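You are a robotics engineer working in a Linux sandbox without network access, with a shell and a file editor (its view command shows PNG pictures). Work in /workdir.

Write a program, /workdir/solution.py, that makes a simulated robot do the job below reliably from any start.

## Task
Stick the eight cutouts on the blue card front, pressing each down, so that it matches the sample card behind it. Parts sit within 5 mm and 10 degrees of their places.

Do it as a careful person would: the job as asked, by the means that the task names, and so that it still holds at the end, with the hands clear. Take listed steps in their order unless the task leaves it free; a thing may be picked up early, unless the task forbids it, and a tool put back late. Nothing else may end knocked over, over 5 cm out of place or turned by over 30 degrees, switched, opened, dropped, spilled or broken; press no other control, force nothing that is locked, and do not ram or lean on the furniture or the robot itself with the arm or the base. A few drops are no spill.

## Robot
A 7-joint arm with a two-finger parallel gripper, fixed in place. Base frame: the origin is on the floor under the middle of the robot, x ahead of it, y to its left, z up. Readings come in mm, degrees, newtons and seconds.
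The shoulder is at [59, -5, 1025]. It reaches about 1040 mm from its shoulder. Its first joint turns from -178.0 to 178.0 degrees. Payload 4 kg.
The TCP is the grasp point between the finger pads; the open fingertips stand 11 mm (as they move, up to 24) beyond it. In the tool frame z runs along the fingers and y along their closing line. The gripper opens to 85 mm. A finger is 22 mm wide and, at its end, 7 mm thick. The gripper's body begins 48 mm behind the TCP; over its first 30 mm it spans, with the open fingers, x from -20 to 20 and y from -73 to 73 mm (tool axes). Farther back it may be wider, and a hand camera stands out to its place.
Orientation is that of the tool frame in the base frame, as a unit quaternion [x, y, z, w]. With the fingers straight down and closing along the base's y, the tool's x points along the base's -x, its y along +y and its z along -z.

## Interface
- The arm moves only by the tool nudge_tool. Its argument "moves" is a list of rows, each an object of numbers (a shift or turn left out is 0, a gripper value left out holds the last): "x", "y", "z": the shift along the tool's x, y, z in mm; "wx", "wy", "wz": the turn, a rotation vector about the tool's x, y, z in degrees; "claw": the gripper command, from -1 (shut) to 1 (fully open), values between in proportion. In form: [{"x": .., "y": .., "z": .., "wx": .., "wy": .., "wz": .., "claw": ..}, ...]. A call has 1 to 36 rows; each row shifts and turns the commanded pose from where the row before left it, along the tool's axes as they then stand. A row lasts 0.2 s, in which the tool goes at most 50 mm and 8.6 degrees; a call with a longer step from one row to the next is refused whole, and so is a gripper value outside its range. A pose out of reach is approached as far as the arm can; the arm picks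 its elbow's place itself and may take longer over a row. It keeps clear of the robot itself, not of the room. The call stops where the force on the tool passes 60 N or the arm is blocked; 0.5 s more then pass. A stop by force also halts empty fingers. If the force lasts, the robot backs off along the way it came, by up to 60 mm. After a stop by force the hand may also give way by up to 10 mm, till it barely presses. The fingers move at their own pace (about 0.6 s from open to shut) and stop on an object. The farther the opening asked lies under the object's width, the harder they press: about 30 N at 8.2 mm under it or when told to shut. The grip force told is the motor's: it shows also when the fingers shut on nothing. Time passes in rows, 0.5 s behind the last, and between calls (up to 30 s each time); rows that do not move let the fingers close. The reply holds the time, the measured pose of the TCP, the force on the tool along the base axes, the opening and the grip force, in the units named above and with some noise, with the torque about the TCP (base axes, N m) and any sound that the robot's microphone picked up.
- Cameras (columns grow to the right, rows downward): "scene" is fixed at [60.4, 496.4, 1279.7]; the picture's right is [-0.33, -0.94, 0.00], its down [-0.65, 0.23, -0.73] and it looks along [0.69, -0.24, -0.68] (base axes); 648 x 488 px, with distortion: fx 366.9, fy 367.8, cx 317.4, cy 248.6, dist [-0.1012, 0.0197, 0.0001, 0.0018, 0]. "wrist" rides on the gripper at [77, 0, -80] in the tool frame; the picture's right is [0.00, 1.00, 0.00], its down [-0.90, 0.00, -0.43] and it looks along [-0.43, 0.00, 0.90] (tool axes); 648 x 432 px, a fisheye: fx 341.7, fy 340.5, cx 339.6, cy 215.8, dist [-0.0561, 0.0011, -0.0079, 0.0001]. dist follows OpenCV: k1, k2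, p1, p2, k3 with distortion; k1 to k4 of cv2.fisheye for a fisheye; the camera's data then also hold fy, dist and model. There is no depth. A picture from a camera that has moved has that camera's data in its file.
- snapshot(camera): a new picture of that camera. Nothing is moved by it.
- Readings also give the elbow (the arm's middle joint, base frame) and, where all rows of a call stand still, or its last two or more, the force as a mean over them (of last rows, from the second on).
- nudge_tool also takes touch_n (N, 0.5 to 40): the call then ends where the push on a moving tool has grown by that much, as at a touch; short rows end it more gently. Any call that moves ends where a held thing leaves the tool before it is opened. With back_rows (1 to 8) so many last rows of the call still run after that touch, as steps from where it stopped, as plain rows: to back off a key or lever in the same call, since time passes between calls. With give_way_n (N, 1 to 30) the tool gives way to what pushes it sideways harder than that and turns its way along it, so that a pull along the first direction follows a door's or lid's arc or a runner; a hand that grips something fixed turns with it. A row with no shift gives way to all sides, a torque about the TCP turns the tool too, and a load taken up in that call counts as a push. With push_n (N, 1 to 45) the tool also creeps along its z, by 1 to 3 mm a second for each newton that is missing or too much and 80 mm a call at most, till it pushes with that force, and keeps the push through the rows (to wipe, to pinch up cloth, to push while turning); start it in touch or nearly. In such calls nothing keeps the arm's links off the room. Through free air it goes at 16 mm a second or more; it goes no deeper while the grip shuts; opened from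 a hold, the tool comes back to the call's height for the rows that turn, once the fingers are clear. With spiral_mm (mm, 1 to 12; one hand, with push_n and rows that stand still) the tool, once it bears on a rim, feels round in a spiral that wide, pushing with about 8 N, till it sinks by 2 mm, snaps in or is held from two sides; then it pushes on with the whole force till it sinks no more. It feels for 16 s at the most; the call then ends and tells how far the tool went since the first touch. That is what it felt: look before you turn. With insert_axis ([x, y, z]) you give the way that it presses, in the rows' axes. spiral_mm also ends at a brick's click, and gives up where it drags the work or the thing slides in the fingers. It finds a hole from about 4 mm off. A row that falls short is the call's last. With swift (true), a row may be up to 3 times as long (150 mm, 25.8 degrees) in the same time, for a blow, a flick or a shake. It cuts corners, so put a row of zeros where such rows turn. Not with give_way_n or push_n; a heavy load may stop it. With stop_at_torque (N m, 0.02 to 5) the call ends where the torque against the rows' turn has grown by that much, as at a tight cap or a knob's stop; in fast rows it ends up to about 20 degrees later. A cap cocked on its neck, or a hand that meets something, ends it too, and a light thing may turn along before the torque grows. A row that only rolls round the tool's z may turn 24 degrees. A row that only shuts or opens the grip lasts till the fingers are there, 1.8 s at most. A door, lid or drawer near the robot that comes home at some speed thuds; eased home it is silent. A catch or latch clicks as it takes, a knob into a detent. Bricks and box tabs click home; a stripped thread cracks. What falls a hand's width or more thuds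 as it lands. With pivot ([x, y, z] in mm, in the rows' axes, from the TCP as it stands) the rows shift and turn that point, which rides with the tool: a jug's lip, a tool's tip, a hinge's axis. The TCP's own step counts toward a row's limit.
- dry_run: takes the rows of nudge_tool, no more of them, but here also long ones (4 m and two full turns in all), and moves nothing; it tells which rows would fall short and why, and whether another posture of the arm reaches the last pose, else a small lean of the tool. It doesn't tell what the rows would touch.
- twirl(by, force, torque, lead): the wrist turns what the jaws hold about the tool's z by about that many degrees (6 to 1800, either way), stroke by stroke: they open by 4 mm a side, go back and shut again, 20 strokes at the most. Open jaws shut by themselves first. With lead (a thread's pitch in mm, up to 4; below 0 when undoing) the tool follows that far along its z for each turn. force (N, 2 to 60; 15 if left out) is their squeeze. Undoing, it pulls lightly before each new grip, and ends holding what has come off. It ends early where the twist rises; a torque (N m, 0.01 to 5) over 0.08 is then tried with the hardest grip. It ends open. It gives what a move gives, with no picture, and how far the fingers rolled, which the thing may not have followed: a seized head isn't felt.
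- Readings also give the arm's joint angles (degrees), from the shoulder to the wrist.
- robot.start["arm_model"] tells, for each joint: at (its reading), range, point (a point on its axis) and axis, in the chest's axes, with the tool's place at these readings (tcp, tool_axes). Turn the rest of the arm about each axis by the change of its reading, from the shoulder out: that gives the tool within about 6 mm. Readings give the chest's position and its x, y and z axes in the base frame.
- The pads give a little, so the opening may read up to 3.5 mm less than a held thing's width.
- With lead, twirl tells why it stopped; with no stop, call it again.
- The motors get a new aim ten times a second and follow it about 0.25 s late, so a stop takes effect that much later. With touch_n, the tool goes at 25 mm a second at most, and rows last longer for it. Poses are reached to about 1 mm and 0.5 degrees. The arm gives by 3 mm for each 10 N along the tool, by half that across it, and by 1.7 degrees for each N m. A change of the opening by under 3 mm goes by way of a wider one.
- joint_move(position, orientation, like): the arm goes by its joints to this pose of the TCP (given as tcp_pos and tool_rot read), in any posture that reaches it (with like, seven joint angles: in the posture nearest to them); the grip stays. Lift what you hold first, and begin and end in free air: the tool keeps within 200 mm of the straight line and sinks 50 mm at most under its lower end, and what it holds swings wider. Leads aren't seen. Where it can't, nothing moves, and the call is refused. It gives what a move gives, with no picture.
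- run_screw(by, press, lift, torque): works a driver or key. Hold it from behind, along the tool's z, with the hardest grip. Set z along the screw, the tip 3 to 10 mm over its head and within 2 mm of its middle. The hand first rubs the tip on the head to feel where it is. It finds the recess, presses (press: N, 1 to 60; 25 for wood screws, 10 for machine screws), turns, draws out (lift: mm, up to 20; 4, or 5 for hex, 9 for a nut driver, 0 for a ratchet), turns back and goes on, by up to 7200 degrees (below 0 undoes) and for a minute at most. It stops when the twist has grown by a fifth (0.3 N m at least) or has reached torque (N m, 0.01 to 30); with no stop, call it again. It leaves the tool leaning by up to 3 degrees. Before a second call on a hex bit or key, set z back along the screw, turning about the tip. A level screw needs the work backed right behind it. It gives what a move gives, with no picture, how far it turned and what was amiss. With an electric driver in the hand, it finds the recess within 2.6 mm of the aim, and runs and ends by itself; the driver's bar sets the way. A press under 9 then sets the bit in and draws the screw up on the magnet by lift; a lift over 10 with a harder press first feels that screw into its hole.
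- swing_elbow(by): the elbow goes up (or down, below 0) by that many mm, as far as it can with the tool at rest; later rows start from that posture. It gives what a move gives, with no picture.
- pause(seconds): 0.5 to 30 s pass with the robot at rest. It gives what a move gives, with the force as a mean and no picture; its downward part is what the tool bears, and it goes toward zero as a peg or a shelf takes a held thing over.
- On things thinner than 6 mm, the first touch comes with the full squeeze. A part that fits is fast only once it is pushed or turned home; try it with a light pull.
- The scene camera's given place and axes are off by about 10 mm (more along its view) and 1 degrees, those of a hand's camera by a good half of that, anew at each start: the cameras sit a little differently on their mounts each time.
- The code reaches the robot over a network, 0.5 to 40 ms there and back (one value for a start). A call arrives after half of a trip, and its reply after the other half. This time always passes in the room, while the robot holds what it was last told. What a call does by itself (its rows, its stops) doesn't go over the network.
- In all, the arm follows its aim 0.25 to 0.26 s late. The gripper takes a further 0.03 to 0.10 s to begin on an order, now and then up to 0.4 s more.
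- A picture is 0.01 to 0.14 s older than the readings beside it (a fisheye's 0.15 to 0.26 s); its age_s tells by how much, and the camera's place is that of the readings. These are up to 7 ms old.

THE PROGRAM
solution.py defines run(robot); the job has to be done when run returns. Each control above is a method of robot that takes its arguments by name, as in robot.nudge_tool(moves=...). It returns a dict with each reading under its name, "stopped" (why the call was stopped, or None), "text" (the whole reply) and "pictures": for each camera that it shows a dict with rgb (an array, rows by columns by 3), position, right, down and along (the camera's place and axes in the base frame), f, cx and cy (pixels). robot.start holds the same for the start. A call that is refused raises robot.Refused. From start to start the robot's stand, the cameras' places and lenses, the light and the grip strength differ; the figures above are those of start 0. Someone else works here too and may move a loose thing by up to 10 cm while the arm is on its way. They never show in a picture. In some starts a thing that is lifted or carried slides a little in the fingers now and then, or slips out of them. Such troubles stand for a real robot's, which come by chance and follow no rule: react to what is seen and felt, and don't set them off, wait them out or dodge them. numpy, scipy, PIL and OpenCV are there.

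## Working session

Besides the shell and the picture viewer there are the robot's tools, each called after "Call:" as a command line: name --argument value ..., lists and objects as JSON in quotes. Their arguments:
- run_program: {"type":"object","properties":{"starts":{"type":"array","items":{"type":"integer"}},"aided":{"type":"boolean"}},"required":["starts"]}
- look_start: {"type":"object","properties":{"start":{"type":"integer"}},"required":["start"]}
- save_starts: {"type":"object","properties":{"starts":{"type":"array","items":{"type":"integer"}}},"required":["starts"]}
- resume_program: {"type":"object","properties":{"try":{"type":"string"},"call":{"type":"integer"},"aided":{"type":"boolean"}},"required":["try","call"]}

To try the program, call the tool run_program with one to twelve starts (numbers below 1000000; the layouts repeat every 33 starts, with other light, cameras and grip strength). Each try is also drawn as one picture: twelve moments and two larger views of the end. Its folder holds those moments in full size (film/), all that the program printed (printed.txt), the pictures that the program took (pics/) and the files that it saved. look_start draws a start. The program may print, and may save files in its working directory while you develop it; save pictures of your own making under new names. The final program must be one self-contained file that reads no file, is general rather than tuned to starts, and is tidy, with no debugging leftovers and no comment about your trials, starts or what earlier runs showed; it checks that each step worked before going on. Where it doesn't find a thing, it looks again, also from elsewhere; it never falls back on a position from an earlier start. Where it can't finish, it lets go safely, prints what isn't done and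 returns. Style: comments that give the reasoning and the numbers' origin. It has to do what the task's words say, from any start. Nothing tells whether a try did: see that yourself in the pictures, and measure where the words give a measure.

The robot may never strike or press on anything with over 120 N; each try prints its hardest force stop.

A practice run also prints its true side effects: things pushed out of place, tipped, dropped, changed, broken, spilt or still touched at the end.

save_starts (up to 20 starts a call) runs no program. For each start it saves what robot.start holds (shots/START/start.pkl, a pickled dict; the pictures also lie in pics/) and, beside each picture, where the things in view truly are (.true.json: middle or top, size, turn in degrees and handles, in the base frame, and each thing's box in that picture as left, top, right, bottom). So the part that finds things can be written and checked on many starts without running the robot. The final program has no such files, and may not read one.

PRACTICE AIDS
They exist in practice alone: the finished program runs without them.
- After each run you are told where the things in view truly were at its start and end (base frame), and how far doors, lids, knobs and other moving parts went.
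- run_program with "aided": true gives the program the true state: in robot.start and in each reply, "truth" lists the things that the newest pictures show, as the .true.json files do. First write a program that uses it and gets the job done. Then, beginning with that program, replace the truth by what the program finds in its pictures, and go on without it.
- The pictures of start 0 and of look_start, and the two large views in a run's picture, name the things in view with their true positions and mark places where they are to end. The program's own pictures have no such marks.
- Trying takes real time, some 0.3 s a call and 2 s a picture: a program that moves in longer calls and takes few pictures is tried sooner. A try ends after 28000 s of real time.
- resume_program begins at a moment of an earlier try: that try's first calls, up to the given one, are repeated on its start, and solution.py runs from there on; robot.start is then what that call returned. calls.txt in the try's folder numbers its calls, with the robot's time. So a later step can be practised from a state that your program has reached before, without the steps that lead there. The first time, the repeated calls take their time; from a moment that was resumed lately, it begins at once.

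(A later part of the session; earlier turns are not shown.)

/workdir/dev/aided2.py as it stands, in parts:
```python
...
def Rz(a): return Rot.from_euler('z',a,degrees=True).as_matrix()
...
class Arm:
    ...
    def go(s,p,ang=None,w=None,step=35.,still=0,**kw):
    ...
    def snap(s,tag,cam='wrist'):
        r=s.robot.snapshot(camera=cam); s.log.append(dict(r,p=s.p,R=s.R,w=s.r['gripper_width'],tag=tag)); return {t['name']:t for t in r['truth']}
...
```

```bash
cd /workdir; ls; ls dev runs; cat dev/aided2.py
```

```text
dev
pics
runs
shots
solution.py
start0
tab.py
dev:
aided.py
aided2.py
ba.py
ba3.pkl
base.py
cam.py
card.png
kin.py
p_body0.png
p_body1.png
p_body2.png
p_fish0.png
p_greet0.png
p_sand0.png
p_sand1.png
p_sea0.png
p_shell0.png
p_wave0.png
p_wave1.png
p_weed0.png
rect1.py
samp.py
shapes.py

runs:
002_start1
004_start0
005_start3
006_start4
007_start4
008_start0
009_start0
010_start0
011_start0
012_start0
013_start1
013_start15
013_start2
013_start22
013_start31
013_start6
013_start7
013_start8
import numpy as np, cv2, pickle
from scipy.spatial.transform import Rotation as Rot
U=np.array([1,-1,0])/2**.5; V=np.array([1,1,0])/2**.5; Z=np.array([0,0,1.])
def Rz(a): return Rot.from_euler('z',a,degrees=True).as_matrix()
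def ori(h,t=0,roll=0):
    return Rz(h)@Rot.from_euler('x',roll,degrees=True).as_matrix()@np.diag([-1.,1,-1])@Rot.from_euler('y',t,degrees=True).as_matrix()
def tip(w): return 24.15-57+np.sqrt(57**2-((w-12)/2)**2)
class Arm:
    def __init__(s,robot):
        s.robot=robot; s.take(robot.start); s.log=[]; s.ang=np.array([0.,0,0])
    def take(s,r):
        s.r=r; s.p=np.array(r['tcp_pos'],float); s.R=Rot.from_quat(r['tool_rot']).as_matrix(); return r
    def go(s,p,ang=None,w=None,step=35.,still=0,**kw):
        p=np.array(p,float); ang=s.ang if ang is None else np.array(ang,float)
        n=int(max(1,np.ceil(np.linalg.norm(p-s.p)/step),np.ceil(np.abs(ang-s.ang).sum()/7.5)))
        rows=[]; p0,R0=s.p,s.R
        for i in range(1,n+1):
            p1=s.p+(p-s.p)*i/n; R1=ori(*(s.ang+(ang-s.ang)*i/n))
            d=R0.T@(p1-p0); rv=Rot.from_matrix(R0.T@R1).as_rotvec(degrees=True)
            rows.append(dict(zip(('x','y','z','wx','wy','wz'),map(float,np.r_[d,rv])))); p0,R0=p1,R1
        rows+=[{'x':0.} for _ in range(still)]
        if w is not None: rows[0]['claw']=float(np.clip(w/42.5-1,-1,1))
        for i in range(0,len(rows),36):
            r=s.take(s.robot.nudge_tool(moves=rows[i:i+36],**kw))
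            if 'out of reach' in r['text']: print('SHORT',r['text'])
            if r['stopped']:
                if 'touch_n' not in kw: print('STOP',r['stopped'])
                break
        s.ang=ang
        return r
    def grip(s,w): return s.take(s.robot.nudge_tool(moves=[{'claw':float(np.clip(w/42.5-1,-1,1))}]))
    def snap(s,tag,cam='wrist'):
        r=s.robot.snapshot(camera=cam); s.log.append(dict(r,p=s.p,R=s.R,w=s.r['gripper_width'],tag=tag)); return {t['name']:t for t in r['truth']}
PARTS=[('sand bank cutout',(0,-44,0,0),0,26.5),('wave cutout',(0,46,0,0),0,22),('turtle body cutout',(-3.6,2.9,12,0),-90,72),('seaweed cutout',(-68,.5,0,0),-90,15),
('fish cutout',(59.3,4,0,0),0,19),('turtle shell cutout',(-8.5,1.9,12,6),0,36),('greeting cutout',(-33.4,-46,0,6),0,18),('seashell cutout',(52,-45,0,6),-90,20)]
def f(t): return (t['centre'],t['yaw'],t['tilt']) if t else None
def run(robot):
    a=Arm(robot)
    T={t['name']:t for t in robot.start['truth']}
    c=(np.array(T['wave cutout']['centre'])+np.array(T['sand bank cutout']['centre']))/2+45*V; c[2]=751
    p=c+200*Z-50*U; az=np.degrees(np.arctan2(p[1],p[0]-60))
    a.take(robot.joint_move(position=list(p),orientation=list(Rot.from_matrix(ori(-45)).as_quat()),like=[az,35,0,70,0,75,180-az-45])); a.ang=np.array([-45.,0,0])
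    a.go(p,still=2); T.update(a.snap('card'))

    def cam(at,h,ang):
        R=ori(*ang); a.go(at+h*Z-R@np.array([77,0,-80.]),ang,still=2)
    for h in (-90,-135,-180,-225):
        a.go(c+110*Z,(h,0,0),still=2); a.snap('cal')
    a.go(c+150*Z,(-45,0,0))
    cam(c+20*V-75*U,210,(-45,0,40)); a.snap('sample')
    cam(c+0*V-10*U,190,(-45,15,45)); a.snap('sample')
    a.go(c+170*Z,(-45,0,0))
    cam(c+15*V-310*U,230,(-45,0,0)); T.update(a.snap('survey'))
    cam(c+0*V+110*U,230,(-45,-5,0)); T.update(a.snap('survey'))
    a.go(c+120*Z,(-45,0,0)); a.go(c+50*Z,w=0)
    clear=[.8,0,-1.][int(robot.start['tcp_pos'][0]*10)%3]; print('clear',clear)
    for name,(tu,tv,ta,tz),ga,w in PARTS:
      for attempt in range(3):
        gy=-9.5 if 'weed' in name else 0
        def plan():
            t=T[name]; P=np.array(t['centre'])-3*Z; h=t['yaw']+ga; G=P+Rz(t['yaw'])@np.array([0,gy,0])
            for tilt in range(0,30):
                for hh in (h,h-180):
                    R=ori(hh,tilt); xg=-min(5,tilt*.3)*(0 if gy else 1)
                    tcp=G-R@np.array([xg,0,tip(w)]); low=(tcp+R@np.array([-11,0,tip(w)]))[2]; tcp[2]+=P[2]+(clear if P[2]>755 else .8)-low
                    if np.linalg.norm(tcp+40*Z-309.5*R[:,2]-[60,0,1025])<722: return P,hh,tilt,tcp,t['yaw']
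        P,h,tilt,tcp,yaw=plan(); P0=P
        a.go(np.r_[a.p[:2],max(a.p[2],tcp[2]+50)])
        a.go(tcp+50*Z+(Rz(h)@np.array([45,0,0]) if h<-90 or tcp[0]<650 else 0),(h,tilt,0),w=min(85,w+30),still=2); T.update(a.snap(name+' hover'))
        P,h,tilt,tcp,yaw=plan()
        a.go(tcp+20*Z,(h,tilt,0),w=min(85,w+16),still=2); T.update(a.snap(name+' low')); P,h,tilt,tcp,yaw=plan()
        if np.linalg.norm(P-P0)>2: print('MOVED',name,P0,f(T[name]))
        a.go(tcp+15*Z,(h,tilt,0)); r=a.go(tcp,step=5,touch_n=5,still=0)
        r=a.grip(w-9); g=a.p.copy(); w0=r['gripper_width']
        r=a.go(g+35*Z,step=10,still=2); t=a.snap(name+' lifted'); T.update(t); s1=(w0,r['gripper_width'],t[name]['tilt'] if name in t else None)
        d=-45+ta-yaw; Q=c+tu*U+tv*V+tz*Z; put=Q+Rz(d)@(g-P)
        a.go(np.r_[put[:2],a.p[2]],(h+d,tilt,0),still=1)
        r=a.go(put+15*Z,still=2); t=a.snap(name+' over'); T.update(t)
        e=np.array(T[name]['centre'])-Q-18*Z-(a.p-put-15*Z); ey=T[name]['yaw']+45-ta
        msg=f'{name[:9]} t{tilt} w{s1} over w{r["gripper_width"]} {np.round(e,1)} {ey} {T[name]["tilt"]}'
        if r['gripper_width']<w-5:
            print('LOST',msg,f(T[name])); a.go(a.p+80*Z,w=85,still=2); T.update(a.snap(name+' lost')); T.update(a.snap('lost scene','scene')); print(f(T[name])); continue
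        r=a.go(put-4*Z,step=1.5,touch_n=4); msg+=f' touch {a.p[2]-put[2]:.1f}'
        r=a.grip(min(85,r['gripper_width']+8))
        a.go(a.p+30*Z,step=10,still=2); t=a.snap(name+' released'); T.update(t)
        e=np.array(T[name]['centre'])-Q-3*Z; ey=T[name]['yaw']+45-ta; print(msg,'end',np.round(e,1),ey)
        if np.linalg.norm(e)>3.5 or abs(ey)>6: continue
        S=Q+(6+tip(0))*Z
        a.go(S+10*Z,(h+d,0,0),w=0,still=3); r=a.go(S-4*Z,step=2,touch_n=3)
        r=a.take(robot.nudge_tool(moves=[{'x':0}]*8,push_n=10)); a.go(S+12*Z,step=4); break
    a.go(a.p+60*Z); a.go(c+130*Z,(-45,0,0),w=85,still=2); a.snap('end')
    pickle.dump(a.log,open('log.pkl','wb'))
```

```bash
cd /workdir; cat dev/cam.py; cat dev/ba.py; cat dev/kin.py; cat shots/0/pics/*wrist*.json | head -150
```

```text
import numpy as np, cv2, pickle
from scipy.spatial.transform import Rotation as Rot
from scipy.optimize import least_squares
from scipy.ndimage import map_coordinates, gaussian_filter1d
U=np.array([1,-1,0])/2**.5; V=np.array([1,1,0])/2**.5; Z=np.array([0,0,1.])
def proj(w,P,cal=np.zeros(6),shift=0):
    A=np.array([w['right'],w['down'],w['along']]).T; A=Rot.from_matrix(A).as_matrix()
    o=w['position']+A@cal[:3]+shift; A=A@Rot.from_rotvec(np.radians(cal[3:6])).as_matrix()
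    c=(P-o)@A; r=np.hypot(c[...,0],c[...,1])+1e-9; t=np.arctan2(r,c[...,2]); k=w['dist']
    td=t*(1+t**2*(k[0]+t**2*(k[1]+t**2*(k[2]+t**2*k[3]))))
    return np.stack([w['f']*td*c[...,0]/r+w['cx'],w['fy']*td*c[...,1]/r+w['cy']],-1)
def samp(im,uv):
    return cv2.remap(im,uv[...,0].astype(np.float32),uv[...,1].astype(np.float32),cv2.INTER_CUBIC)
def rect(w,o,a,b,ur,vr,s,cal,shift=0):
    uu,vv=np.meshgrid(np.arange(ur[0]*s,ur[1]*s+1)/s,np.arange(vr[1]*s,vr[0]*s-1,-1)/s)
    return samp(w['rgb'],proj(w,o+uu[...,None]*a+vv[...,None]*b,cal,shift))
import sys; sys.path.insert(0,'/workdir/dev')
from cam import *
L=pickle.load(open('/workdir/runs/005_start3/log.pkl','rb'))
c0=np.array([473.8,290.1,751.])
views=[0,1,2,3,4,5,10,11,12,13,14,15]
def model(hu,hv):
    P=[];N=[]
    for s in (-1,1):
        for t in np.arange(-62,63,4): P.append((t,s*hv));N.append((0,s))
        for t in np.arange(-38,39,4): P.append((s*hu,t));N.append((s,0))
    return np.array(P,float),np.array(N,float)
def world(P,x):
    a=np.radians(-45+x[3]); u=np.array([np.cos(a),np.sin(a),0]); v=np.array([-np.sin(a),np.cos(a),0])
    return c0+x[:3]+P[...,:1]*u+P[...,1:]*v
x=np.zeros(12); x[10:]=89,63.5
for it,rng in enumerate((12,6,3,3)):
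    P,N=model(*x[10:12]); obs=[]
    for i in views:
        w=L[i]['pictures']['wrist']; t=np.arange(-rng,rng+.01,.2)
        uv=proj(w,world(P[:,None]+t[None,:,None]*N[:,None],x),x[4:10])
        pr=samp(w['rgb'].astype(np.float32),uv)[...,2]
        g=-gaussian_filter1d(pr,2,axis=1,order=1); j=g.argmax(1)
        ok=(g.max(1)>2)&(j>0)&(j<len(t)-1)&(uv[...,0].min(1)>2)&(uv[...,0].max(1)<645)&(uv[...,1].min(1)>2)&(uv[...,1].max(1)<429)&(pr.min(1)>55)
        k=np.where(ok)[0]; j=j[k]; d=(g[k,j-1]-g[k,j+1])/(2*(g[k,j-1]-2*g[k,j]+g[k,j+1]))
        e=proj(w,world(P[k]+(t[j]+.2*d)[:,None]*N[k],x),x[4:10])
        tg=proj(w,world(P[k]+.1*N[k][:,::-1],x),x[4:10])-proj(w,world(P[k],x),x[4:10]); n=tg[:,::-1]*[1,-1]; n/=np.linalg.norm(n,axis=1)[:,None]
        obs.append((w,k,e,n))
    def res(x,free=False):
        P,N=model(*x[10:12]); out=[]
        for m,(w,k,e,n) in enumerate(obs):
            sh=x[12+3*m:15+3*m] if free else 0
            out.append(((proj(w,world(P[k],x),x[4:10],sh)-e)*n).sum(1))
        return out
    x=least_squares(lambda x:np.concatenate(res(x)+[[x[2]*20]]),x,loss='soft_l1',f_scale=.5).x
    print(np.round(x,2),[round(float(np.median(abs(r))),2) for r in res(x)])
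y=least_squares(lambda y:np.concatenate(res(y,True)+[[y[2]*20],y[12:]*.7]),np.r_[x,np.zeros(3*len(views))],loss='soft_l1',f_scale=.5).x
print(np.round(y[:12],2),[round(float(np.median(abs(r))),2) for r in res(y,True)])
for m,i in enumerate(views):
    p=L[i]['p']; rad=np.r_[p[:2]-[60,0],0]; rad/=np.linalg.norm(rad); tan=np.cross(Z,rad); sh=y[12+3*m:15+3*m]
    d=L[i]['pictures']['wrist']['position']-p-L[i]['R']@np.array([77,0,-80.7])
    print(i,'shift rad,tan,z',np.round([sh@rad,sh@tan,sh[2]],2),' cam-tcp',np.round([d@rad,d@tan,d[2]],2))
pickle.dump((c0,y,views),open('/workdir/dev/ba3.pkl','wb'))
import numpy as np, pickle
from scipy.spatial.transform import Rotation as Rot
class Kin:
    def __init__(s,start):
        m=start['arm_model']; A=np.array(start['chest axes']).T; o=np.array(start['chest position'])
        s.q0=np.array(m['at']); s.lim=np.array(m['range']); s.pt=np.array(m['point'])@A.T+o; s.ax=np.array(m['axis'])@A.T
        s.ax/=np.linalg.norm(s.ax,axis=1)[:,None]
        s.p=A@np.array(m['tcp'])+o; s.R=A@np.array(m['tool_axes']).T
    def fk(s,q):
        R=np.eye(3); t=np.zeros(3); P=[];X=[]
        for i in range(7):
            P.append(R@s.pt[i]+t); X.append(R@s.ax[i])
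            Ri=Rot.from_rotvec(s.ax[i]*np.radians(q[i]-s.q0[i])).as_matrix()
            t=R@(s.pt[i]-Ri@s.pt[i])+t; R=R@Ri
        return R@s.p+t,R@s.R,np.array(P),np.array(X)
{"position": [363.0, 169.9, 1086.5], "right": [0.0007, 1.0, -0.0006], "down": [0.9024, -0.0004, 0.431], "along": [0.431, -0.0009, -0.9024], "f": 341.7, "cx": 339.6, "cy": 215.8, "fy": 340.5, "dist": [-0.0561, 0.0011, -0.0079, 0.0001], "model": "fisheye", "age_s": 0.24}{"time_s": 0.0, "things": [{"name": "sand bank cutout", "centre": [361.0, 481.0, 759.0], "size": [156.0, 28.0, 6.0], "yaw": -45.0, "tilt": 0, "foot_top_z": [756.0, 762.0], "box": [538, 22, 648, 156]}, {"name": "wave cutout", "centre": [665.0, 177.0, 759.0], "size": [156.0, 24.0, 6.0], "yaw": -45.0, "tilt": 0, "foot_top_z": [756.0, 762.0], "box": [299, 281, 401, 353]}, {"name": "turtle body cutout", "centre": [703.0, 251.0, 759.0], "size": [72.0, 57.0, 6.0], "yaw": -45.0, "tilt": 0, "foot_top_z": [756.0, 762.0], "box": [379, 317, 431, 354]}, {"name": "seaweed cutout", "centre": [767.0, 187.0, 759.0], "size": [16.0, 49.0, 6.0], "yaw": -45.0, "tilt": 0, "foot_top_z": [756.0, 762.0], "box": [340, 360, 365, 378]}, {"name": "fish cutout", "centre": [445.0, 502.0, 759.0], "size": [34.0, 19.0, 6.0], "yaw": -45.0, "tilt": 0, "foot_top_z": [756.0, 762.0], "box": [593, 147, 615, 177]}, {"name": "turtle shell cutout", "centre": [382.0, 566.0, 759.0], "size": [46.0, 36.0, 6.0], "yaw": -45.0, "tilt": 0, "foot_top_z": [756.0, 762.0], "box": [621, 104, 648, 143]}, {"name": "greeting cutout", "centre": [463.0, 583.0, 759.0], "size": [62.0, 18.0, 6.0], "yaw": -45.0, "tilt": 0, "foot_top_z": [756.0, 762.0], "box": [617, 158, 646, 201]}, {"name": "seashell cutout", "centre": [774.0, 286.0, 759.0], "size": [20.0, 18.0, 6.0], "yaw": -45.0, "tilt": 0, "foot_top_z":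 [756.0, 762.0], "box": [411, 364, 425, 375]}, {"name": "blue card front", "centre": [544.0, 361.0, 750.0], "size": [178.0, 127.0, 2.0], "yaw": -45.0, "tilt": 0, "foot_top_z": [749.0, 751.0], "box": [413, 137, 567, 300]}, {"name": "card project board", "centre": [580.0, 396.0, 748.0], "size": [630.0, 320.0, 16.0], "yaw": -45.0, "tilt": 0, "foot_top_z": [740.0, 756.0], "box": [268, -45, 652, 409]}, {"name": "sample card", "centre": [654.0, 470.0, 807.0], "size": [184.0, 99.0, 117.0], "yaw": -45.0, "tilt": 0, "foot_top_z": [749.0, 866.0], "box": [493, 233, 639, 394]}]}
```

View /workdir/start0/pics/000_scene.png

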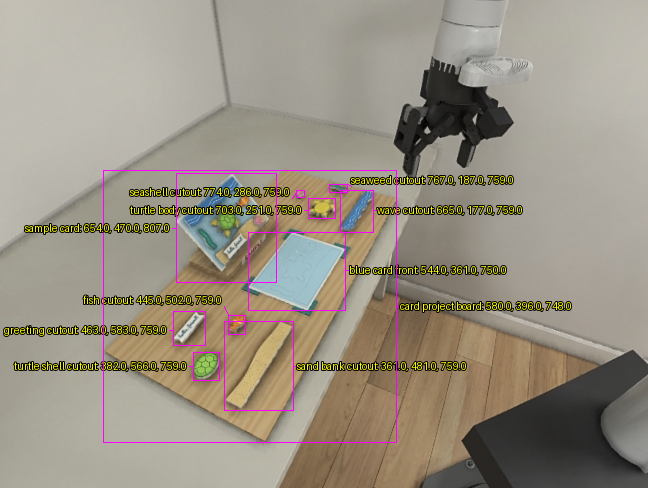

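View /workdir/start0/pics/000_wrist.png

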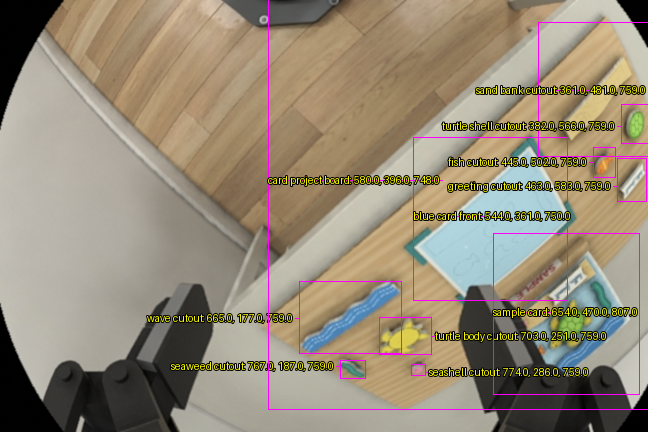

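```bash
cd /workdir; ls -la runs/013_start7 runs/005_start3 pics; cat runs/013_start7/printed.txt; python -c "
import numpy, scipy, cv2,sys; print(numpy.__version__, scipy.__version__, cv2.__version__, sys.version)"; df -h /workdir /tmp
```

```text
pics:
total 18168
drwxr-xr-x 2 agent agent    4096 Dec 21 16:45 .
drwxr-xr-x 7 agent agent    4096 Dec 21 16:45 ..
-rw-r--r-- 1 agent agent 5486111 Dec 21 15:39 a.png
-rw-r--r-- 1 agent agent 3069515 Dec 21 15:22 m_scene0.png
-rw-r--r-- 1 agent agent 3060053 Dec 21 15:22 m_scene1.png
-rw-r--r-- 1 agent agent 2972809 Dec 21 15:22 m_wrist0.png
-rw-r--r-- 1 agent agent 2985183 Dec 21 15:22 m_wrist1.png
-rw-r--r-- 1 agent agent 1010273 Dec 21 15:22 poster.png

runs/005_start3:
total 22392
drwxr-xr-x  2 agent agent     4096 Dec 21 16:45 .
drwxr-xr-x 20 agent agent     4096 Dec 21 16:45 ..
-rw-r--r--  1 agent agent     1862 Jan  1  1970 calls.txt
-rw-r--r--  1 agent agent  1005914 Jan  1  1970 film.png
-rw-r--r--  1 agent agent 21895711 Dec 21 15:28 log.pkl
-rw-r--r--  1 agent agent     6578 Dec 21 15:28 printed.txt
-rw-r--r--  1 agent agent     3927 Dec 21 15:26 solution.py

runs/013_start7:
total 1316
drwxr-xr-x  2 agent agent    4096 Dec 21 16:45 .
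drwxr-xr-x 20 agent agent    4096 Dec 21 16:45 ..
-rw-r--r--  1 agent agent    4525 Jan  1  1970 calls.txt
-rw-r--r--  1 agent agent 1316137 Jan  1  1970 film.png
-rw-r--r--  1 agent agent    1017 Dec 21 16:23 printed.txt
-rw-r--r--  1 agent agent    6004 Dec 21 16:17 solution.py
clear 0
sand bank t0 w(28.0, 28.0, 3) over w28.0 [0.  0.3 0. ] 0.0 3 touch 0.3 end [1.3 0.3 0. ] -1.0
wave cuto t0 w(22.9, 22.9, 1) over w22.7 [ 0.8 -0.2 -1.3] 0.0 1 touch 0.7 end [1.7 0.7 0. ] 0.0
turtle bo t0 w(71.5, 71.5, 1) over w71.5 [-0.5 -0.3 -0.1] 0.0 1 touch 1.1 end [ 0.7 -1.4  0. ] 0.0
seaweed c t0 w(14.5, 14.5, 2) over w14.5 [1.9 0.2 0.3] 4.0 2 touch 0.0 end [1.9 0.7 0. ] 3.0
fish cuto t0 w(19.0, 19.0, 2) over w19.0 [ 0.2 -0.2  0.4] -1.0 1 touch -0.1 end [ 0.4 -0.7  0. ] 0.0
turtle sh t0 w(35.9, 35.9, 2) over w35.9 [-0.1  0.3  0.3] 0.0 2 touch 0.6 end [-0.2  1.8  0. ] -1.0
STOP stopped in row 6: the held thing left the tool; the commanded pose is now the measured one
LOST greeting  t0 w(17.9, 9.0, 0) over w9.0 [-24.8 230.4 -15.9] 0.0 0 ([463.0, 512.0, 759.0], -45.0, 0)
([463.0, 512.0, 759.0], -45.0, 0)
greeting  t0 w(18.7, 18.7, 4) over w17.8 [1.  1.3 0.5] 0.0 4 touch 2.4 end [1.3 0.1 0. ] 0.0
seashell  t7 w(19.9, 19.9, 3) over w19.9 [-0.5 -0.6  1. ] 3.0 4 touch 1.2 end [ 1.2 -1.2  0. ] 3.0
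2.3.5 1.16.1 4.12.0 3.13.15 (main, Aug  5 2026, 12:25:43) [GCC 15.3.0]
Filesystem      Size  Used Avail Use% Mounted on
/dev/vda        252G  1.6G   80G   2% /
/dev/vda        252G  1.6G   80G   2% /
```

```bash
cd /workdir; python - <<'E'
s=open('dev/aided2.py').read()
s=s.replace("""r=s.robot.snapshot(camera=cam); s.log.append(dict(r,p=s.p,R=s.R,w=s.r['gripper_width'],tag=tag)); return""",
"""r=s.robot.snapshot(camera=cam); pic=dict(r['pictures'][cam]); pic['rgb']=cv2.imencode('.png',pic['rgb'])[1]; s.log.append(dict(pic=pic,truth=r['truth'],p=s.p,R=s.R,w=s.r['gripper_width'],tag=tag,q=s.r['joint angles'])); return""")
s=s.replace("""    pickle.dump(a.log,open('log.pkl','wb'))""","""    for i in range(0,len(a.log),30): pickle.dump(a.log[i:i+30],open(f'log{i//30}.pkl','wb'))""")
s=s.replace("""    a.go(c+120*Z,(-45,0,0)); a.go(c+50*Z,w=0)
""","""    a.go(c+120*Z,(-45,0,0)); a.go(c+50*Z,w=0,still=3); a.snap('cal'); a.go(c+30*Z); a.go(c+15*Z,step=1.5,touch_n=3); print('touch',a.p,a.r['ft_force']); a.go(c+50*Z)
""")
s=s.replace("clear=[.8,0,-1.][int(robot.start['tcp_pos'][0]*10)%3]; print('clear',clear)","clear=.5")
s=s.replace("a.go(tcp+50*Z+(Rz(h)@np.array([45,0,0]) if h<-90 or tcp[0]<650 else 0),(h,tilt,0),w=min(85,w+30),still=2)",
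 "a.go(tcp+50*Z+Rz(h)@np.array([(77 if h<-90 else 45)+tilt*1.8,0,0]),(h,tilt,0),w=min(85,w+30),still=2)")
s=s.replace("g+35*Z","g+30*Z")
s=s.replace("""        if np.linalg.norm(e)>3.5""","""        a.go(a.p+20*Z+Rz(h+d)@np.array([60,0,0]),still=2); a.snap(name+' top'); a.go(put+30*Z)
        if np.linalg.norm(e)>3.5""")
open('dev/aided3.py','w').write(s); open('solution.py','w').write(s)
E
grep -n "joint" runs/013_start7/calls.txt | head -3; python -c "
import pickle; s=pickle.load(open('/workdir/shots/0/start.pkl','rb')); print(s.keys()); print(s['pictures']['scene'].keys())"
```

```text
1:1 2.3 s joint_move
dict_keys(['stopped', 'text', 'time', 'tcp_pos', 'tool_rot', 'ft_force', 'moment', 'gripper_width', 'finger_force', 'joint angles', 'elbow', 'chest position', 'chest axes', 'pictures', 'arm_model'])
dict_keys(['position', 'right', 'down', 'along', 'f', 'cx', 'cy', 'fy', 'dist', 'model', 'age_s', 'rgb'])
```

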